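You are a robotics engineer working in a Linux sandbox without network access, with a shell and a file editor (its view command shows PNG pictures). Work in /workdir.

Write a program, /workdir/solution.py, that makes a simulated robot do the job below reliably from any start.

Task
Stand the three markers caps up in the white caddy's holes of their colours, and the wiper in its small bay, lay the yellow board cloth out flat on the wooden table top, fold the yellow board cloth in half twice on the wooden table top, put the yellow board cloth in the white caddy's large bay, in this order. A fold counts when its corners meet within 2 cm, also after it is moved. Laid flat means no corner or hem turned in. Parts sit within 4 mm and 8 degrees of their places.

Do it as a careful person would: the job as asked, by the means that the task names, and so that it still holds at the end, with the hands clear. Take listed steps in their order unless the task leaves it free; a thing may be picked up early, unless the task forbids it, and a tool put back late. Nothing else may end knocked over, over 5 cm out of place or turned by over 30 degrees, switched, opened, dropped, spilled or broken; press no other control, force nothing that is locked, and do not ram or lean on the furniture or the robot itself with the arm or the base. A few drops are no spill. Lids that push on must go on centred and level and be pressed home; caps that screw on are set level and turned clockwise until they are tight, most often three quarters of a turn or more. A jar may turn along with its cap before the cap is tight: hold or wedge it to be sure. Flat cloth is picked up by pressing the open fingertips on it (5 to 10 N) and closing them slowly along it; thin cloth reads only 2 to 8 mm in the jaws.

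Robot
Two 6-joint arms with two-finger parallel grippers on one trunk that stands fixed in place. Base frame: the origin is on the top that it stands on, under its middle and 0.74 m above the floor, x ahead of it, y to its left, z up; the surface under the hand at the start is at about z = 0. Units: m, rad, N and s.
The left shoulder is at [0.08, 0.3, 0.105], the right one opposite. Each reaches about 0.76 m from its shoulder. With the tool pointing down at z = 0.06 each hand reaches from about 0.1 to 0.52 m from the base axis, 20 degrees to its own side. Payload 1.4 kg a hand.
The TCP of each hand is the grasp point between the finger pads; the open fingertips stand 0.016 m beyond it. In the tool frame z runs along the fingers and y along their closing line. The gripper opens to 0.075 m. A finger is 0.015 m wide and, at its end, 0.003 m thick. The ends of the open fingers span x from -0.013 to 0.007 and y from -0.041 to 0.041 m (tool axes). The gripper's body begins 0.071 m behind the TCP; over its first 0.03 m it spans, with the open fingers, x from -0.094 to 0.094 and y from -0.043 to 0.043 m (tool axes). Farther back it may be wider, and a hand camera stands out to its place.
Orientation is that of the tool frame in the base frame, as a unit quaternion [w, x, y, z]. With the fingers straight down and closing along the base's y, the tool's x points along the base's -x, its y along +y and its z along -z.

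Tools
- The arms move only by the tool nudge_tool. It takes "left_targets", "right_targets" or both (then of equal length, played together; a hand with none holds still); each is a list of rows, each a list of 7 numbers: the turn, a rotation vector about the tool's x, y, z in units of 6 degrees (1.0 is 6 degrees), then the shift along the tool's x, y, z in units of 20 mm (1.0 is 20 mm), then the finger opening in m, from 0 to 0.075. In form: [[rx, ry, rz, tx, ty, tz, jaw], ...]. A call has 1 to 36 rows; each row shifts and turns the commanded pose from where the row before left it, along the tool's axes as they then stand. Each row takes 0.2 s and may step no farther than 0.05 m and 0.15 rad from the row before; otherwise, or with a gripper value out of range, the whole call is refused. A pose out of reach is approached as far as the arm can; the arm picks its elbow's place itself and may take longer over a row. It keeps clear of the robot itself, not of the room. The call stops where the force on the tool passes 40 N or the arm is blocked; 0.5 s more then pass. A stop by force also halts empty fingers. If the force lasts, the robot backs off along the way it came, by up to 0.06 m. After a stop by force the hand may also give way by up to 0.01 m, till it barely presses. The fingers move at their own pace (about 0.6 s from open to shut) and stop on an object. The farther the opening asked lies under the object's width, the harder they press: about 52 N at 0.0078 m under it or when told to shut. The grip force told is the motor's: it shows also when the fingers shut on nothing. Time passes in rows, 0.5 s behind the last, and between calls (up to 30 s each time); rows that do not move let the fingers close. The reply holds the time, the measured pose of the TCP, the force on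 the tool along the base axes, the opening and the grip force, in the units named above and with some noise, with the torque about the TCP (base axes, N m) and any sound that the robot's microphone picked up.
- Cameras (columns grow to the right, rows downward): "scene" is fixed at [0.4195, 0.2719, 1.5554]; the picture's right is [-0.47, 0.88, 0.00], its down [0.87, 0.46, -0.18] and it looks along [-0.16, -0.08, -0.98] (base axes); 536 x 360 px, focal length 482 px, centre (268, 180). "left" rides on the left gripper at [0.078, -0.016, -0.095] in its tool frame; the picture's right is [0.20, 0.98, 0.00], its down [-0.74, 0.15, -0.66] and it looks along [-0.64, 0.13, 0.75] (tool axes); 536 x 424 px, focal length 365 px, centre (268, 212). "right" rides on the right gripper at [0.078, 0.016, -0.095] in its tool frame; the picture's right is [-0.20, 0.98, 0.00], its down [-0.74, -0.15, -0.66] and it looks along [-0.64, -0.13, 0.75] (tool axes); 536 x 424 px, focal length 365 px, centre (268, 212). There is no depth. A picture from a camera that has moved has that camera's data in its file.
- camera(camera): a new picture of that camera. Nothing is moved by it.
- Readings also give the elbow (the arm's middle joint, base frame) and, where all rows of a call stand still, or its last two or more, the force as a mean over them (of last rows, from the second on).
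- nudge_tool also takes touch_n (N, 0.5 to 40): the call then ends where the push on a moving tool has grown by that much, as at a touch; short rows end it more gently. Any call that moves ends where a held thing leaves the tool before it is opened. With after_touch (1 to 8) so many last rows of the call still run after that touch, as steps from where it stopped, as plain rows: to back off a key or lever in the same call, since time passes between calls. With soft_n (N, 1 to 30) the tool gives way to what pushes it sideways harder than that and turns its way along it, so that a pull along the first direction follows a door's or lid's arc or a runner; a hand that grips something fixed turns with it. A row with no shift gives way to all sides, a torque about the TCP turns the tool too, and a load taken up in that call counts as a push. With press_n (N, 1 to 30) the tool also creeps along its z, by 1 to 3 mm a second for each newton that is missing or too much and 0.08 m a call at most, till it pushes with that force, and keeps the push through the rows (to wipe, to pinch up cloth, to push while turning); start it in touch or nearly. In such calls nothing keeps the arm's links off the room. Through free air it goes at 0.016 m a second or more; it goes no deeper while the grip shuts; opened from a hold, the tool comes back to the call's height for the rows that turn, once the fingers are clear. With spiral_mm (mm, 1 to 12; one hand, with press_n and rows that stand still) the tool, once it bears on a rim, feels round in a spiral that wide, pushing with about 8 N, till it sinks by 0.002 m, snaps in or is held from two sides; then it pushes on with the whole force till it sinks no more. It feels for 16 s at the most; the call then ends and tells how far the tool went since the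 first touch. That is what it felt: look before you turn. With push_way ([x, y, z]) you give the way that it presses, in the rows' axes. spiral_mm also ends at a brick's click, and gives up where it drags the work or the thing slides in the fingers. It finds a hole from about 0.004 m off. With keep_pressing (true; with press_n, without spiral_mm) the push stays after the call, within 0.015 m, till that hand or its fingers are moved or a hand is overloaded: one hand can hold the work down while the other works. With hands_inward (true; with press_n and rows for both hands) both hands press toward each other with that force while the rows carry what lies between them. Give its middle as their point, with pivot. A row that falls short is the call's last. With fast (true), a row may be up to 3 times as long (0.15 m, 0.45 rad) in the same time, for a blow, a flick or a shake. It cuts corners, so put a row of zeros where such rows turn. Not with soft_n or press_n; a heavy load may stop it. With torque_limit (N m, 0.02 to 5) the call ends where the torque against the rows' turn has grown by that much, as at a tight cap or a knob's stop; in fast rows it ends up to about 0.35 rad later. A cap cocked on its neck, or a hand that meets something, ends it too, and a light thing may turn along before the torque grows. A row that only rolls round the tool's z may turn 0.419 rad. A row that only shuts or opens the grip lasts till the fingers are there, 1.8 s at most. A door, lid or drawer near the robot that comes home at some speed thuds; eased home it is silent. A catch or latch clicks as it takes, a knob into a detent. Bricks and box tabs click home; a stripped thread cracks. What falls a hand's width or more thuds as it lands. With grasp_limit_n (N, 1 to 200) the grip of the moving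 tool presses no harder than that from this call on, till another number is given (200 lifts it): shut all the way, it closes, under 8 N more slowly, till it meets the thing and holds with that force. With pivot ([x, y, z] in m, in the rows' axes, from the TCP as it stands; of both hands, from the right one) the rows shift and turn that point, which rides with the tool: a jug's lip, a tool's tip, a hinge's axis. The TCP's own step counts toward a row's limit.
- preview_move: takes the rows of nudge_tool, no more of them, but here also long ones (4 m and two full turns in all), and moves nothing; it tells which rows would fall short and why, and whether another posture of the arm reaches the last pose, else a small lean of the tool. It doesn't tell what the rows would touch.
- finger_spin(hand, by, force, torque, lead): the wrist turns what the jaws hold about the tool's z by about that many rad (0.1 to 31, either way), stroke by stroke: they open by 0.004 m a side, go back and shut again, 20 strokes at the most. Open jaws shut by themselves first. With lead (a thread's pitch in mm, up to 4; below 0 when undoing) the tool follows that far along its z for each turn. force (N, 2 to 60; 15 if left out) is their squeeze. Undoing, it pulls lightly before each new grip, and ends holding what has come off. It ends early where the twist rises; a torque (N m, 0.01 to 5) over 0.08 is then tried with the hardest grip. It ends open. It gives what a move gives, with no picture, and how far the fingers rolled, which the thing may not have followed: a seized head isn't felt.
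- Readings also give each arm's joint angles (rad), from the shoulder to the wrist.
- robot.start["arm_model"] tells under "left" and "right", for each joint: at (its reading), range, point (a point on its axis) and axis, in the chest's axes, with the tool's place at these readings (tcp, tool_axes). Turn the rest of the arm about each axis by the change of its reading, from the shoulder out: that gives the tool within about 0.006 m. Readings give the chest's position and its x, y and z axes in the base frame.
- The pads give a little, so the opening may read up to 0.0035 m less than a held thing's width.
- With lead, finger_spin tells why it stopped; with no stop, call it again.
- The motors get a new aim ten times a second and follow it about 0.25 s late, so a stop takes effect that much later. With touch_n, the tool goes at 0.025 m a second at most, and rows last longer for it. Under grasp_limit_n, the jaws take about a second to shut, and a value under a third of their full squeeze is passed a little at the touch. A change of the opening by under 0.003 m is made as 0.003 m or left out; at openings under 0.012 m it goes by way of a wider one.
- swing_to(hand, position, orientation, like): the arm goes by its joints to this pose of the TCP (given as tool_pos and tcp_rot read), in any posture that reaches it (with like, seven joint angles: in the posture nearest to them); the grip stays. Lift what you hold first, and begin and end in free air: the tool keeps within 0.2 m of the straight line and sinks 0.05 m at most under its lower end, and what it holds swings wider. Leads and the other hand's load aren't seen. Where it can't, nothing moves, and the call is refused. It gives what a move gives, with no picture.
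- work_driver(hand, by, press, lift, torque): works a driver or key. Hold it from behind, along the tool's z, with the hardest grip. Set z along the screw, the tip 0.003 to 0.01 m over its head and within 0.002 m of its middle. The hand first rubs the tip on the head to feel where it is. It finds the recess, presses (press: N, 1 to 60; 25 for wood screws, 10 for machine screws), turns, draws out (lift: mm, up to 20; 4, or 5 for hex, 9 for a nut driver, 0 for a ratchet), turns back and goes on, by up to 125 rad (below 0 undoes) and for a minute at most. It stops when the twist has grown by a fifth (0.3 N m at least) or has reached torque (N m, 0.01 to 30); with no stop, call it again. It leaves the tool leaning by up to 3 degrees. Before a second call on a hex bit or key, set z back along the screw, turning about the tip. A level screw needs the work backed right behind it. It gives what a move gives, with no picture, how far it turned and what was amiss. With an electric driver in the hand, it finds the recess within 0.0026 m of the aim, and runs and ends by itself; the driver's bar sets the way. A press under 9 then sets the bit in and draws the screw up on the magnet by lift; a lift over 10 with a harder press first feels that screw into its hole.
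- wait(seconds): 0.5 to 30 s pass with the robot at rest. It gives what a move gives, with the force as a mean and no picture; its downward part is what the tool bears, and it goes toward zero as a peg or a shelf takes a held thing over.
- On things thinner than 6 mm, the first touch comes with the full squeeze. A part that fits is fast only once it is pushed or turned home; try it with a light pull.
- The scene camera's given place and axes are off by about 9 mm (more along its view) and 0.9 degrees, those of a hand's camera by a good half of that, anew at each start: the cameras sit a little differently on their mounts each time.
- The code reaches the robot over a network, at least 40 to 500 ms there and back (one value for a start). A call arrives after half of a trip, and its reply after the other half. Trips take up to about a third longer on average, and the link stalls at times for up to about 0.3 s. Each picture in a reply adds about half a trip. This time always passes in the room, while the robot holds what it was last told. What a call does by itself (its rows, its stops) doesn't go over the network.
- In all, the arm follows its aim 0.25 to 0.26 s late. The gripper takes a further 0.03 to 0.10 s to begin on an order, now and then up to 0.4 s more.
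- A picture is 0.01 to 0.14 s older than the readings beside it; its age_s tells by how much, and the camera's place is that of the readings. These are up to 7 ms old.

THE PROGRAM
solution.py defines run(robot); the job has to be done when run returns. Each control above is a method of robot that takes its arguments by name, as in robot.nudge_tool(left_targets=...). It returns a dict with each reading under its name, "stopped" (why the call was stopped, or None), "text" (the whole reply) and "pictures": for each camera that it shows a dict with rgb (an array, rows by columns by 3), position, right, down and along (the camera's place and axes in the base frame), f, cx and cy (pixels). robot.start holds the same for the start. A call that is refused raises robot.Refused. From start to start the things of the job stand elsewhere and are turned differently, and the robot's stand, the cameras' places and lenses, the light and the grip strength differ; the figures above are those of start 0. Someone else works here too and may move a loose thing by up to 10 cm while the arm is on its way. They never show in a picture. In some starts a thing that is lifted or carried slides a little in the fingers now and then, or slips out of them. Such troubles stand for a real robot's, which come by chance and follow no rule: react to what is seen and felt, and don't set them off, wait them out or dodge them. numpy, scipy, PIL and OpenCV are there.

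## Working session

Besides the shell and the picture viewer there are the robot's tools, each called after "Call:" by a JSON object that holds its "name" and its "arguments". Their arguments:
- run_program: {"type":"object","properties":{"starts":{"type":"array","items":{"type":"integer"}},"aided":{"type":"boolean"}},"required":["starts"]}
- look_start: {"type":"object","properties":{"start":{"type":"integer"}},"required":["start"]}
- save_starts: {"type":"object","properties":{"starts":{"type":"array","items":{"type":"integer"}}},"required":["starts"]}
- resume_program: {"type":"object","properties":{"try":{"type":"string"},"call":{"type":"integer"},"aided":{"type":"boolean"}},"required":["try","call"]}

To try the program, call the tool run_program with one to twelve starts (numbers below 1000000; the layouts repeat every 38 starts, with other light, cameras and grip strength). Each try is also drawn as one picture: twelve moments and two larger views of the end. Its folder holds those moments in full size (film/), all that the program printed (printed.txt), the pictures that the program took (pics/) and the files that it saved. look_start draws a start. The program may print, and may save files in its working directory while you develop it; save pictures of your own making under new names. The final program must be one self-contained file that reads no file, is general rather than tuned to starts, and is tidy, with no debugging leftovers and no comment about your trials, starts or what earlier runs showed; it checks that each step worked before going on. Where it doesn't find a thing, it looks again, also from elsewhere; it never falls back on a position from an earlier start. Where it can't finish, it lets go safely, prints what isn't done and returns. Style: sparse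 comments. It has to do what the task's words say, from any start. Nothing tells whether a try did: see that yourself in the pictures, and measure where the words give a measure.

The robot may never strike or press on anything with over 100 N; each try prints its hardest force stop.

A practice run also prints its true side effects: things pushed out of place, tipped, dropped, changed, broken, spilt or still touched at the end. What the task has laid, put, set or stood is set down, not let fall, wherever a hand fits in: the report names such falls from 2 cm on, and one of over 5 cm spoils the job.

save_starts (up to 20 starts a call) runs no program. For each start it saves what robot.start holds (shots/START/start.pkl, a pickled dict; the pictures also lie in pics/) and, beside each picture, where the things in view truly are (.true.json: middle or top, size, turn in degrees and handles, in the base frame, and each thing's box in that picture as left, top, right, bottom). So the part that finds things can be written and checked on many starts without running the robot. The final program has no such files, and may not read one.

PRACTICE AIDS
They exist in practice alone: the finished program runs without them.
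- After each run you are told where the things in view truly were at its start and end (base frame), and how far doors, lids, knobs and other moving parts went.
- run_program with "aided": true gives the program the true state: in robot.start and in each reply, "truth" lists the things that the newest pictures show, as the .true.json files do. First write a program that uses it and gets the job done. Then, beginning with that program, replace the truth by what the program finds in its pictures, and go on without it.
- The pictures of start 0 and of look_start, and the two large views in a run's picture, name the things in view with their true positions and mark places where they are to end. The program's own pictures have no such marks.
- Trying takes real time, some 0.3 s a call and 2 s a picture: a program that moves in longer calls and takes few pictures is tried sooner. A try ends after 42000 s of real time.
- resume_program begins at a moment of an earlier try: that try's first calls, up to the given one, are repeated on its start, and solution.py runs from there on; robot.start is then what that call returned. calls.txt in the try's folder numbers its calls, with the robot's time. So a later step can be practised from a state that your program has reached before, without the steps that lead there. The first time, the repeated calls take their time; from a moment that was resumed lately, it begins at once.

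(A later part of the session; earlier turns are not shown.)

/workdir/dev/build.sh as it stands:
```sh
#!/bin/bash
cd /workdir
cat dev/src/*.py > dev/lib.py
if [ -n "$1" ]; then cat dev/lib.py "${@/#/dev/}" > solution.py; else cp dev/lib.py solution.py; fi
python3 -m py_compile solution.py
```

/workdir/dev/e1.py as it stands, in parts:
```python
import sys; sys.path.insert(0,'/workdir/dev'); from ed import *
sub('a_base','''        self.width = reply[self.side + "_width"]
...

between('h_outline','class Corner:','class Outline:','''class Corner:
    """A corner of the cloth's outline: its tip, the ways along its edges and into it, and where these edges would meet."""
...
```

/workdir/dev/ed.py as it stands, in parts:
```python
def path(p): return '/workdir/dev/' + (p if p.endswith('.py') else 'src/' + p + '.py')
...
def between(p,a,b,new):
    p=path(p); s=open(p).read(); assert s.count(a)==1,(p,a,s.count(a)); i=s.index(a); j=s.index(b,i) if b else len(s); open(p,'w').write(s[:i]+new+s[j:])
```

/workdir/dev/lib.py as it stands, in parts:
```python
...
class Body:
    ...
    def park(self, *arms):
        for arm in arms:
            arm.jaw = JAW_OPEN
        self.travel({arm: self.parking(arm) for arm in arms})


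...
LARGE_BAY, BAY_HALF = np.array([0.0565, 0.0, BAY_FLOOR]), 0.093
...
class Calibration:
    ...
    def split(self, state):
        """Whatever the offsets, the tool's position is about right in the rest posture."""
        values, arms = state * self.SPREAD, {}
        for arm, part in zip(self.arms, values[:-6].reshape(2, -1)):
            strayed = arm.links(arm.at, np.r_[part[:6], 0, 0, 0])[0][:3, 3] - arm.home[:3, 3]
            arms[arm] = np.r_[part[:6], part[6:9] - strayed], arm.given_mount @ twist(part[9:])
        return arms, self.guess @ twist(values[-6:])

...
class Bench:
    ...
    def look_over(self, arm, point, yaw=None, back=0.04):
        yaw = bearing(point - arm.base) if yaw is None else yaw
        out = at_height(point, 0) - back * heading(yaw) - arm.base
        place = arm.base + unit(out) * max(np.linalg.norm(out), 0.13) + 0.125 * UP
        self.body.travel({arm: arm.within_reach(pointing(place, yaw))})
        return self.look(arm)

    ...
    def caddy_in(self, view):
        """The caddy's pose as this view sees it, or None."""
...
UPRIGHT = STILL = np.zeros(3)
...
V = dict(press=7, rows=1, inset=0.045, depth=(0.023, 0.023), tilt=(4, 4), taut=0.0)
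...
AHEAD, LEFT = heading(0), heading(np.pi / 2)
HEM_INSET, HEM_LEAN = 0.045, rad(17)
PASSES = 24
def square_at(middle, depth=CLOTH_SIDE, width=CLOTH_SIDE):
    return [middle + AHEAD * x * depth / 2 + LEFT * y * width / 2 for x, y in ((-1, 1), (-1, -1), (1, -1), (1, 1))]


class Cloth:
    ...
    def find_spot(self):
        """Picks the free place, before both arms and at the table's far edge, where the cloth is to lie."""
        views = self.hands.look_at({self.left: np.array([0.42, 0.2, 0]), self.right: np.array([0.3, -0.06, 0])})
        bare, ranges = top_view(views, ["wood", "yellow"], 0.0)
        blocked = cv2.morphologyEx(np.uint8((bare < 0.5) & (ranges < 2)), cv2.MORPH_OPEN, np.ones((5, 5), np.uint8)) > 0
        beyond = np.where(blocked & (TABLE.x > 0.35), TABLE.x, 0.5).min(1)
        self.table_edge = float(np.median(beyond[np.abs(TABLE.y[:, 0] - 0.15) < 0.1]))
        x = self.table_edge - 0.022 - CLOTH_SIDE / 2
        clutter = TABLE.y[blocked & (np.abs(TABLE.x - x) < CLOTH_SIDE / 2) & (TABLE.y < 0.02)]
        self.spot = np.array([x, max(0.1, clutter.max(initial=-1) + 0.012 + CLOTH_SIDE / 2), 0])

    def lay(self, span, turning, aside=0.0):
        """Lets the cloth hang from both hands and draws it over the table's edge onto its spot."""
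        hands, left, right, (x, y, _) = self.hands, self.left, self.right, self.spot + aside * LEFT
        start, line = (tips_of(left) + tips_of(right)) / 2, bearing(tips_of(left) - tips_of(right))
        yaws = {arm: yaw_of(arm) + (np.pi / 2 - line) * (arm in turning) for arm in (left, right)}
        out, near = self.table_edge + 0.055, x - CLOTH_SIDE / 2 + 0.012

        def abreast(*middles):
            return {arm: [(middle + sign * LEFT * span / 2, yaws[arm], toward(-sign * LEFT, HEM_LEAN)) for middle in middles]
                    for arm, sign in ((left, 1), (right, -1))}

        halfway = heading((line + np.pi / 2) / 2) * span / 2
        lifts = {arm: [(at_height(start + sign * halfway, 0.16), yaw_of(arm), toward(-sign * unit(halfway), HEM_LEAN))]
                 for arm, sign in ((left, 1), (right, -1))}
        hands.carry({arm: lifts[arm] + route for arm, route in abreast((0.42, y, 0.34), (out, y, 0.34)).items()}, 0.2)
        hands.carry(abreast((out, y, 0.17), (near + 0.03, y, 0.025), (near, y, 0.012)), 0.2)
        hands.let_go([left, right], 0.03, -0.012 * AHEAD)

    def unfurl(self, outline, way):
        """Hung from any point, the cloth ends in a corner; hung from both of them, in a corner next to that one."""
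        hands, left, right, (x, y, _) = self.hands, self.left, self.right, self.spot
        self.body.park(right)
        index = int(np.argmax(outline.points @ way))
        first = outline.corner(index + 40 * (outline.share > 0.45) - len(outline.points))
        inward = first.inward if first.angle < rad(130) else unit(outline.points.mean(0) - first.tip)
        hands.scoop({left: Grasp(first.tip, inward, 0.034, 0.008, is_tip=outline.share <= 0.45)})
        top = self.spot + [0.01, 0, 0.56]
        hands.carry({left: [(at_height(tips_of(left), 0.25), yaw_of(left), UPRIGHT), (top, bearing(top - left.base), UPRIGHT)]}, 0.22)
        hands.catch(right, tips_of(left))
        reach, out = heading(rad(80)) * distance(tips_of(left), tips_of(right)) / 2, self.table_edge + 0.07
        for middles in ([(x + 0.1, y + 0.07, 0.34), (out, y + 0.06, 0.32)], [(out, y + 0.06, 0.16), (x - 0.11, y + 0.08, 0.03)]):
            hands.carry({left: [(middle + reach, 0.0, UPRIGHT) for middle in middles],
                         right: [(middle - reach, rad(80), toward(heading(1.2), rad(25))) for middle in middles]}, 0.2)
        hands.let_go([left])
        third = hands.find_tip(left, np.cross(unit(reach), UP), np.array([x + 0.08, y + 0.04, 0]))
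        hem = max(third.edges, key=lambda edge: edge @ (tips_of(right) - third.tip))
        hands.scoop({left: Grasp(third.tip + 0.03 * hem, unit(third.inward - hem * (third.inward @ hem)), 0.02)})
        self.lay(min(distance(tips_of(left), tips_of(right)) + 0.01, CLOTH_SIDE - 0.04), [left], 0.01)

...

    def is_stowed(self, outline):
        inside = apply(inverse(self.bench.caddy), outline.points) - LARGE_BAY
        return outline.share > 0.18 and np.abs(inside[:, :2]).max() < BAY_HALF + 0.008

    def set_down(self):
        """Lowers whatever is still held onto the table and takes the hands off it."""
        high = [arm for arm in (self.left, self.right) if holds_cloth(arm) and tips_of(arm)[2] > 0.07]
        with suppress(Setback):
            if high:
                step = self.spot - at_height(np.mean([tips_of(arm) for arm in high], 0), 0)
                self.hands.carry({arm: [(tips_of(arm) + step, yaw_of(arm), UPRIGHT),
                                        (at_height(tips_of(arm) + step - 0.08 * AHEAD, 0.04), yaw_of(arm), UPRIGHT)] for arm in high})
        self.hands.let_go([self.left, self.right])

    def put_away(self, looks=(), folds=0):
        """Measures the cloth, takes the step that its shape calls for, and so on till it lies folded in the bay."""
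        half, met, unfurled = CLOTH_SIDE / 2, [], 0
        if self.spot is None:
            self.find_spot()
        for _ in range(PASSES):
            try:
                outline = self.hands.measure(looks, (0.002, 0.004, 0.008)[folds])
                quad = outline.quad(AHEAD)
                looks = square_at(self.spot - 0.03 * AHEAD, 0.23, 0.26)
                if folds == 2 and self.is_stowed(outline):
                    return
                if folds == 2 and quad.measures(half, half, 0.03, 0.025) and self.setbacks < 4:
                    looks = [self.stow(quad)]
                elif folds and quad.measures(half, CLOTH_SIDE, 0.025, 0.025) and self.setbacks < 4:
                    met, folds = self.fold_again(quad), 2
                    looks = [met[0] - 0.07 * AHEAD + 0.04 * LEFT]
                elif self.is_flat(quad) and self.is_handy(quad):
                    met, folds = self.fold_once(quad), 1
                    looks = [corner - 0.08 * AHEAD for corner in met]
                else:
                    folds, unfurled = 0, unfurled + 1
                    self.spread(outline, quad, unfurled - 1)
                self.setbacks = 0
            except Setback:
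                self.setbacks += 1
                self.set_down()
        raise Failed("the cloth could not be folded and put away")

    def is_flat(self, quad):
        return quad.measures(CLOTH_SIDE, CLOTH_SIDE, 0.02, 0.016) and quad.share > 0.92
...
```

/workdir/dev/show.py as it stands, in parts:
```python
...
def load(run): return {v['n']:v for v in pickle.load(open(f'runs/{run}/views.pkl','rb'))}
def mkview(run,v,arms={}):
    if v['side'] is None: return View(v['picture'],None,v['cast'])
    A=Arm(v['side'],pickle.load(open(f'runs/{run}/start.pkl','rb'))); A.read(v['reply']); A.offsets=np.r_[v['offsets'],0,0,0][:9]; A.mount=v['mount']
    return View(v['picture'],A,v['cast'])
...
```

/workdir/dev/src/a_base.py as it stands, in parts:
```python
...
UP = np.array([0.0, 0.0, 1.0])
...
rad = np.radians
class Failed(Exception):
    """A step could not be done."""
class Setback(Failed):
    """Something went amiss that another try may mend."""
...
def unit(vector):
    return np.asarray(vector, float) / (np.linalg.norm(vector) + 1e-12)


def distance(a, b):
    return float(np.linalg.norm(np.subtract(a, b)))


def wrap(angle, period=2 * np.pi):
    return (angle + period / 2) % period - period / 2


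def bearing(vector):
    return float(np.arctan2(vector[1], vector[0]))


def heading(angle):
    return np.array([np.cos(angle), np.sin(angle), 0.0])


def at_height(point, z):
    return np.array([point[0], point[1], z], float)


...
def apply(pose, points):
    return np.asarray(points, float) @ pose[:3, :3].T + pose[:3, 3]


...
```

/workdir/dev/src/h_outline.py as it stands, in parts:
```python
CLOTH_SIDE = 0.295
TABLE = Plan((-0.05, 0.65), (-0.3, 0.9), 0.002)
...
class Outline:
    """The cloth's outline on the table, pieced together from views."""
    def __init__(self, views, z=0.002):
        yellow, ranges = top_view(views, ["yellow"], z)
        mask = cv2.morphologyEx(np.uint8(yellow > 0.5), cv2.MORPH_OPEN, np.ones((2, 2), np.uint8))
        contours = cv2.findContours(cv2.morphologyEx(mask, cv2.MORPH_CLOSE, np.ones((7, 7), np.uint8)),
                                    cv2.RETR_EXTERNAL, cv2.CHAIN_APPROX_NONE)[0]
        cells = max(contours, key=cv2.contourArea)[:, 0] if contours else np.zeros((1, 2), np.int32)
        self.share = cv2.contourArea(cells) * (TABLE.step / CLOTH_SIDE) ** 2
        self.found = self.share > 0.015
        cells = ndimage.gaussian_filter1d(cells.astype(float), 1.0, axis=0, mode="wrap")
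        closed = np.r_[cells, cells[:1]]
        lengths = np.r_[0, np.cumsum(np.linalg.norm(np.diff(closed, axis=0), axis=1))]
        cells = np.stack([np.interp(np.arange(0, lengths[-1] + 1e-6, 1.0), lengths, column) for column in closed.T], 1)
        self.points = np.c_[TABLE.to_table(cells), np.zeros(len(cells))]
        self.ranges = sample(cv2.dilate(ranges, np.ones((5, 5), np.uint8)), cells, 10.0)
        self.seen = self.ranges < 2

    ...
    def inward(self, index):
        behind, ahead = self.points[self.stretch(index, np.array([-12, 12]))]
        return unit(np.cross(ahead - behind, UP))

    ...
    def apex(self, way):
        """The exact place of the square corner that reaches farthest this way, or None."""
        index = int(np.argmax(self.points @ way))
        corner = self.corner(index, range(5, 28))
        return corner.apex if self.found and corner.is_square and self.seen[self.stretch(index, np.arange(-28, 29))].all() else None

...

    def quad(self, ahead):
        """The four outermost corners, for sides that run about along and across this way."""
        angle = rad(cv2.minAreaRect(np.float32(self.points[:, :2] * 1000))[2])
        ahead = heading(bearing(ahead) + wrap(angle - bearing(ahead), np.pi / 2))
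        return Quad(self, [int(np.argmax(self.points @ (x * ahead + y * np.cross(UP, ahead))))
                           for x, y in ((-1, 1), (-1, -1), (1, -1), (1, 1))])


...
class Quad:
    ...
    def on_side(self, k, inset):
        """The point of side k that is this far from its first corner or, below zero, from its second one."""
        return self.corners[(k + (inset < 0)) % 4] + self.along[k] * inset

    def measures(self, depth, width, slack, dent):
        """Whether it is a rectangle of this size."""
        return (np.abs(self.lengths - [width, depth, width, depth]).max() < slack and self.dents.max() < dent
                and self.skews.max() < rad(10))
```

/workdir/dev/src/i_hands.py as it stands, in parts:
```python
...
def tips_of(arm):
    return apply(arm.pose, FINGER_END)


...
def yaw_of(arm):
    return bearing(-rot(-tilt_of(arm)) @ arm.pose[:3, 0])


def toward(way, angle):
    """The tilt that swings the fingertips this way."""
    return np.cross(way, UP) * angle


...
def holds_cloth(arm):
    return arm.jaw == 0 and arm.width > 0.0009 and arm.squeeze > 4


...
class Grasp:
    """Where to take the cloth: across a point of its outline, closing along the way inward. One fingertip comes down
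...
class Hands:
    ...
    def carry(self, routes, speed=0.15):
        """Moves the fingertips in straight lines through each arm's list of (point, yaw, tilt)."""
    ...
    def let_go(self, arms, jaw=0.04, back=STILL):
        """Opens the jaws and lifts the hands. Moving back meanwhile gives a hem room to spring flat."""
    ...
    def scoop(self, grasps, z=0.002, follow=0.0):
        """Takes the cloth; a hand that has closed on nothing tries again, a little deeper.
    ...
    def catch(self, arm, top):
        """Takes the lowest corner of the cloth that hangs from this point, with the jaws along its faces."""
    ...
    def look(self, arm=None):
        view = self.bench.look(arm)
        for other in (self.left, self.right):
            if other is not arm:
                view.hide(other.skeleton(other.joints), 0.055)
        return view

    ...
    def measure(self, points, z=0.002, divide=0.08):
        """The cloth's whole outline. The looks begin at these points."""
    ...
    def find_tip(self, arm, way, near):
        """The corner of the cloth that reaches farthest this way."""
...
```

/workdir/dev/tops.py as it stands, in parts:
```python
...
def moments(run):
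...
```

```bash
cd /workdir; cat > dev/e2.py <<'EOF'
import sys; sys.path.insert(0,'/workdir/dev'); from ed import *
sub('h_outline','''        mask = cv2.morphologyEx(np.uint8(yellow > 0.5), cv2.MORPH_OPEN, np.ones((2, 2), np.uint8))
        contours = cv2.findContours(cv2.morphologyEx(mask, cv2.MORPH_CLOSE''','''        self.mask = cv2.morphologyEx(np.uint8(yellow > 0.5), cv2.MORPH_OPEN, np.ones((3, 3), np.uint8))
        contours = cv2.findContours(cv2.morphologyEx(self.mask, cv2.MORPH_CLOSE''')
sub('h_outline','''    def quad(self, ahead):''','''    def left_behind(self, before, way):
        """How much is still covered of the first 3 cm that the cloth covered before, seen along this way."""
        first = TABLE.x * way[0] + TABLE.y * way[1] < (before.points @ way).min() + 0.03
        return np.sum(first * before.mask * self.mask) * TABLE.step ** 2

    def quad(self, ahead):''')
sub('j_cloth','x = self.table_edge - 0.022 - CLOTH_SIDE / 2','x = self.table_edge - 0.017 - CLOTH_SIDE / 2')
sub('j_cloth','x - CLOTH_SIDE / 2 + 0.012\n','x - CLOTH_SIDE / 2 + 0.018\n')
between('j_cloth','    def unfurl(self','    def is_stowed','''    def first_hold(self, outline, way):
        """A grasp on the outline, toward this way but within easy reach and away from the markers."""
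        points = outline.points
        reach = np.linalg.norm(points - self.left.base, axis=1)
        flaws = [0.17 - reach, reach - 0.42, points[:, 0] - self.table_edge + 0.03]
        flaws += [0.17 - np.linalg.norm(points[:, :2] - post[:2], axis=1) for post in self.body.posts]
        best = int(np.argmax(points @ way))
        steps = np.abs(wrap(np.arange(len(points)) - best - V["offset"] - 40 * (outline.share > 0.45), len(points)))
        index = int(np.argmin(steps * TABLE.step + 10 * np.maximum(flaws, 0).sum(0)))
        return Grasp(points[index], outline.inward(index), 0.028, 0.007)

    def unfurl(self, outline, way):
        """Hung from any point, the cloth ends in a corner; hung from both of them, in a corner next to that one."""
        hands, left, right, (x, y, _) = self.hands, self.left, self.right, self.spot
        self.body.park(right)
        hands.scoop({left: self.first_hold(outline, way)})
        top = self.spot + [0.025, 0, 0.56]
        hands.carry({left: [(at_height(tips_of(left), 0.25), yaw_of(left), UPRIGHT), (top, bearing(top - left.base), UPRIGHT)]}, 0.22)
        hands.catch(right, tips_of(left))
        reach, out = heading(rad(80)) * min(distance(tips_of(left), tips_of(right)) - 0.03, 0.3) / 2, self.table_edge + 0.07
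        for middles in ([(x + 0.1, y + 0.07, 0.34), (out, y + 0.06, 0.32)], [(out, y + 0.06, 0.16), (x - 0.11, y + 0.08, 0.03)]):
            hands.carry({left: [(middle + reach, 0.0, UPRIGHT) for middle in middles],
                         right: [(middle - reach, rad(80), toward(heading(1.2), rad(25))) for middle in middles]}, 0.2)
        hands.let_go([left])
        third = hands.find_tip(left, np.cross(unit(reach), UP), np.array([x + 0.08, y + 0.04, 0]))
        hem = max(third.edges, key=lambda edge: edge @ (tips_of(right) - third.tip))
        hands.scoop({left: Grasp(third.tip + 0.04 * hem, unit(third.inward - hem * (third.inward @ hem)), 0.021)})
        self.lay(min(distance(tips_of(left), tips_of(right)) + 0.01, CLOTH_SIDE - 0.07), [left], 0.025)

    def hem_grasps(self, quad, side):
        """Both hands on the near or the far hem, away from its corners so that these stay flat."""
        return {arm: Grasp(quad.on_side(side, sign * HEM_INSET), quad.inward[side], 0.021 if side else V["depth1"],
                           yaw=bearing(sign * quad.along[side]), lean=HEM_LEAN)
                for arm, sign in ((self.left, 1 - side), (self.right, side - 1))}

    def spread(self, outline, quad, turn):
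        """Lays the cloth anew from its better hem or, if it is bunched, from scratch."""
        flaws = {side: abs(quad.lengths[side] - CLOTH_SIDE) + quad.dents[side] + 0.01 * (side == 0) for side in (0, 2)}
        side = sorted(flaws, key=flaws.get)[self.setbacks // 2 % 2]
        if quad.share > 0.6 and flaws[side] < 0.07 and self.setbacks < 4:
            self.hands.scoop(self.hem_grasps(quad, side))
            span = max(distance(tips_of(self.left), tips_of(self.right)), min(quad.lengths[side], CLOTH_SIDE) - 2 * HEM_INSET)
            self.lay(span, [self.left, self.right])
        else:
            self.unfurl(outline, heading(rad([0, -50, 40][turn % 3])))

    def fold_over(self, quad, side, grasps, short, z):
        """Lays this side on the opposite one. The hem comes to lie so far beyond the fingertips, which stop short by that."""
        hands, way, along = self.hands, unit(quad.inward[side] - quad.inward[side - 2]), quad.along[side]
        before = hands.scoop(grasps, z)
        insets = {arm: min((grasp.point - quad.corners[[side, side - 3]]) @ along, key=abs) for arm, grasp in grasps.items()}
        ends = {arm: quad.on_side(side - 2, -inset) - way * short for arm, inset in insets.items()}
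        yaws = {arm: yaw_of(arm) for arm in grasps}

        def swing(*places):
            hands.carry({arm: [(grasp.point + (ends[arm] - grasp.point) * share + height * UP, yaws[arm],
                                toward(along * np.sign(insets[arm]), grasp.lean)) for share, height in places]
                         for arm, grasp in grasps.items()}, 0.13)

        swing((0.12, 0.04), (0.27, 0.077), (0.5, 0.1))
        halfway = Outline([hands.look()], z)
        if halfway.left_behind(before, way) > 5e-4:
            swing((0.27, 0.07), (0.1, 0.03), (0.06, 0.011))
            hands.let_go(list(grasps), back=-0.012 * way)
            raise Setback("a layer was left behind")
        for arm, inset in insets.items():
            old, new = (outline.apex(way - along * np.sign(inset)) for outline in (before, halfway))
            if old is not None and new is not None and distance(old, new) < 0.05:
                ends[arm] += new - old
        swing((0.7, 0.08), (0.95, 0.033), (1.0, 0.011))
        hands.let_go(list(grasps), back=V["sweep"] * way)

    def fold_once(self, quad):
        """Lays the near half on the far half."""
        self.fold_over(quad, 0, self.hem_grasps(quad, 0), 0.016, 0.002)

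    def fold_again(self, strip):
        """Lays the left half on the right half."""
        self.body.park(self.right)
        depth = V["depth2"] + 0.004 * self.setbacks
        self.fold_over(strip, 3, {self.left: Grasp(strip.on_side(3, V["inset2"]), strip.inward[3], depth, V["gap2"], rad(V["tilt2"]))}, depth - 0.009, 0.004)

    def stow(self, packet):
        """Draws the folded cloth by its spine over the rim and into the bay."""
        hands, arm = self.hands, self.left
        self.bench.caddy_in(self.bench.look_over(arm, apply(self.bench.caddy, LARGE_BAY), back=0.13))
        bay, across = apply(self.bench.caddy, LARGE_BAY * [1, 1, 0]), self.bench.caddy[:3, 1]
        hands.scoop({arm: Grasp(packet.on_side(3, packet.lengths[3] / 2), packet.inward[3], 0.025, 0.011, rad(9))}, 0.008, 0.01)
        way = across * np.sign(across[1])
        yaw = yaw_of(arm) + wrap(bearing(way) - bearing(-packet.inward[3]))
        first = (tips_of(arm) + 0.03 * UP - 0.02 * packet.inward[3], yaw_of(arm), UPRIGHT)
        hands.carry({arm: [first] + [(bay + way * s + z * UP, yaw, UPRIGHT) for s, z in ((-0.25, 0.04), (-0.13, 0.06), (-0.03, 0.06))]})
        hands.carry({arm: [(bay + way * s + z * UP, yaw, UPRIGHT) for s, z in ((0.03, 0.04), (0.05, 0.018))]}, 0.08)
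        hands.let_go([arm], 0.03)
        return bay

''')
between('j_cloth','    def set_down(self):',None,'''    def set_down(self):
        """Draws whatever is still held onto the table and takes the hands off it."""
        arms = [self.left, self.right]
        high = [arm for arm in arms if holds_cloth(arm) and tips_of(arm)[2] > 0.07]
        with suppress(Setback):
            if len(high) == 1:
                self.body.park(self.right if self.left in high else self.left)
        with suppress(Setback):
            if high:
                middle = np.mean([tips_of(arm) for arm in high], 0)
                places = {arm: self.spot + 0.8 * at_height(tips_of(arm) - middle, 0) for arm in high}
                self.hands.carry({arm: [(at_height(place, middle[2]), yaw_of(arm), UPRIGHT),
                                        (at_height(place - 0.1 * AHEAD, 0.04), yaw_of(arm), UPRIGHT)] for arm, place in places.items()})
        with suppress(Setback):
            self.hands.let_go(arms)

    def put_away(self, looks=(), folds=0):
        """Measures the cloth, takes the step that its shape calls for, and so on till it lies folded in the bay."""
        half, unfurled = CLOTH_SIDE / 2, 0
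        if self.spot is None:
            self.find_spot()
        for _ in range(PASSES):
            try:
                outline = self.hands.measure(looks, (0.002, 0.004, 0.008)[folds], -0.1 if folds else 0.08)
                quad = outline.quad(AHEAD)
                looks = square_at(self.spot - 0.03 * AHEAD, 0.23, 0.26)
                if folds == 2 and self.is_stowed(outline):
                    return
                if folds == 2 and quad.measures(half, half, 0.03, 0.025) and self.setbacks < 4:
                    looks = [self.stow(quad)]
                elif folds and quad.measures(half, CLOTH_SIDE, 0.025, 0.025) and self.setbacks < 4:
                    self.fold_again(quad)
                    folds, looks = 2, [quad.corners[2] - 0.07 * AHEAD + 0.04 * LEFT]
                elif self.is_flat(quad) and self.is_handy(quad):
                    self.fold_once(quad)
                    folds, looks = 1, list(quad.corners[2:] - 0.08 * AHEAD)
                else:
                    folds, unfurled = 0, unfurled + 1
                    self.spread(outline, quad, unfurled - 1)
                self.setbacks = 0
            except Setback:
                self.setbacks += 1
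                self.set_down()
        raise Failed("the cloth could not be folded and put away")

    def is_flat(self, quad):
        return quad.measures(CLOTH_SIDE, CLOTH_SIDE, 0.02, 0.016) and quad.share > 0.92 and quad.blunts.max() < 0.012

    def is_handy(self, quad):
        xs = quad.corners[:, 0]
        return np.abs(quad.corners - square_at(self.spot)).max() < 0.055 and xs.min() > 0.172 and xs.max() < self.table_edge + 0.005
''')
EOF
python3 dev/e2.py; dev/build.sh; cat > dev/t47.py <<'EOF'
# outline features vs truth for all "measured" moments of a run with share>0.85
import sys,re,glob; sys.path.insert(0,'dev'); from tops import *; import functools
show.load=functools.lru_cache(1)(show.load)
for d in sorted(glob.glob(f'runs/{sys.argv[1]}_start*'),key=lambda s:int(s.split('start')[1])):
    run=d[5:]
    for k,ns,t in moments(run):
        if k!='measured' or not t or t[1]<0.88: continue
        Vv=show.load(run); o=Outline([mkview(run,Vv[n]) for n in ns]); q=o.quad(AHEAD); C=np.array(t[0])
        idx=[np.linalg.norm(C[:,:2]-c[:2]*1000,axis=1).argmin() for c in q.corners]
        i=int(np.argmax(o.points@AHEAD))
        print(run[9:],ns[-1],t[1],'%.2f'%q.share,'len',(q.lengths*1000).astype(int),'dent',(q.dents*1000).astype(int),'blunt',(q.blunts*1000).astype(int),'z',C[idx,2],'err',[int(np.linalg.norm(C[j,:2]-c[:2]*1000)) for j,c in zip(idx,q.corners)],'in%.1f'%o.inward(i)[0])
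EOF
python3 dev/t47.py 052
```

```text
22 345 0.88 0.86 len [276 236 286 279] dent [10  7  3  8] blunt [ 6 13  5  4] z [16 12  1  8] err [6, 16, 4, 0] in-0.9
22 402 0.91 0.90 len [276 258 283 290] dent [16  4  3 11] blunt [10  3  3  3] z [12 14  1  7] err [4, 24, 5, 2] in-0.9
22 410 0.91 0.89 len [275 259 286 289] dent [16  5  7 10] blunt [10  3  4  5] z [12 14  1  7] err [3, 24, 4, 1] in-0.9
22 430 0.89 0.89 len [287 259 287 263] dent [3 5 4 3] blunt [1 3 4 4] z [ 5 15  1  5] err [25, 25, 4, 2] in-0.9
25 315 0.9 0.89 len [273 231 288 287] dent [22  6  8  5] blunt [ 1 17  9  1] z [ 5 38  1  1] err [2, 38, 1, 4] in-0.9
25 338 0.95 0.93 len [277 242 293 284] dent [29 13  6  7] blunt [ 4  7 18  1] z [16 16  1  1] err [9, 37, 3, 1] in-0.9
25 373 0.98 0.97 len [289 286 286 276] dent [8 6 7 5] blunt [9 2 2 2] z [12  1  1  1] err [4, 1, 6, 5] in-1.0
25 383 0.98 0.97 len [286 285 289 278] dent [8 6 6 4] blunt [9 2 3 1] z [12  1  1  1] err [4, 2, 7, 4] in-1.0
28 250 0.99 0.98 len [288 288 288 290] dent [4 3 4 4] blunt [3 4 5 3] z [1 1 2 1] err [4, 4, 10, 8] in-1.0
28 281 0.99 0.99 len [289 290 281 289] dent [3 6 4 4] blunt [4 3 5 5] z [1 1 7 1] err [5, 6, 7, 7] in-0.9
28 308 1.0 1.00 len [283 289 291 290] dent [2 5 5 6] blunt [3 2 6 3] z [1 1 7 1] err [5, 6, 6, 8] in-1.0
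28 345 1.0 0.99 len [279 289 290 290] dent [3 6 5 7] blunt [4 5 4 3] z [1 1 7 1] err [5, 6, 7, 7] in-0.9
29 402 0.93 0.93 len [269 252 290 292] dent [ 7  6 10  3] blunt [1 5 3 1] z [ 1 25  1  4] err [4, 14, 5, 5] in-0.9
29 443 0.97 0.96 len [287 260 281 292] dent [ 8  9 10  5] blunt [1 8 6 0] z [ 1 15  1  4] err [3, 5, 5, 7] in-0.9
30 230 0.98 0.96 len [279 284 290 265] dent [18  4  7  5] blunt [15  2  4  2] z [8 9 1 2] err [11, 2, 6, 3] in-1.0
30 262 0.98 0.97 len [281 291 277 279] dent [ 4  6  6 12] blunt [ 5  3  3 12] z [1 7 3 8] err [4, 2, 4, 7] in-0.9
30 284 1.0 0.98 len [285 290 284 281] dent [ 3  6 11  6] blunt [3 2 6 8] z [1 6 3 8] err [5, 1, 5, 5] in-1.0
30 310 1.0 0.99 len [284 290 290 280] dent [ 2  4 12  4] blunt [ 4  4  3 11] z [1 6 3 8] err [6, 1, 5, 6] in-1.0
32 304 1.0 0.98 len [285 288 290 287] dent [ 5  3  3 10] blunt [11  2  2  3] z [14  1  3  1] err [9, 4, 8, 8] in-0.9
32 319 1.0 0.99 len [285 287 290 285] dent [6 2 2 9] blunt [10  3  2  2] z [14  1  3  1] err [8, 6, 9, 8] in-0.9
32 343 0.99 0.98 len [286 291 283 287] dent [ 5  2  2 10] blunt [11  1  2  3] z [14  1  3  5] err [9, 4, 8, 5] in-0.9
32 369 0.98 0.98 len [273 286 291 288] dent [ 7  6  3 10] blunt [12  8  3  2] z [15  1  3  2] err [10, 4, 8, 6] in-0.9
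32 445 0.97 0.95 len [279 284 294 278] dent [9 3 7 3] blunt [9 2 2 6] z [11  4  3  1] err [10, 4, 6, 8] in-0.9
```

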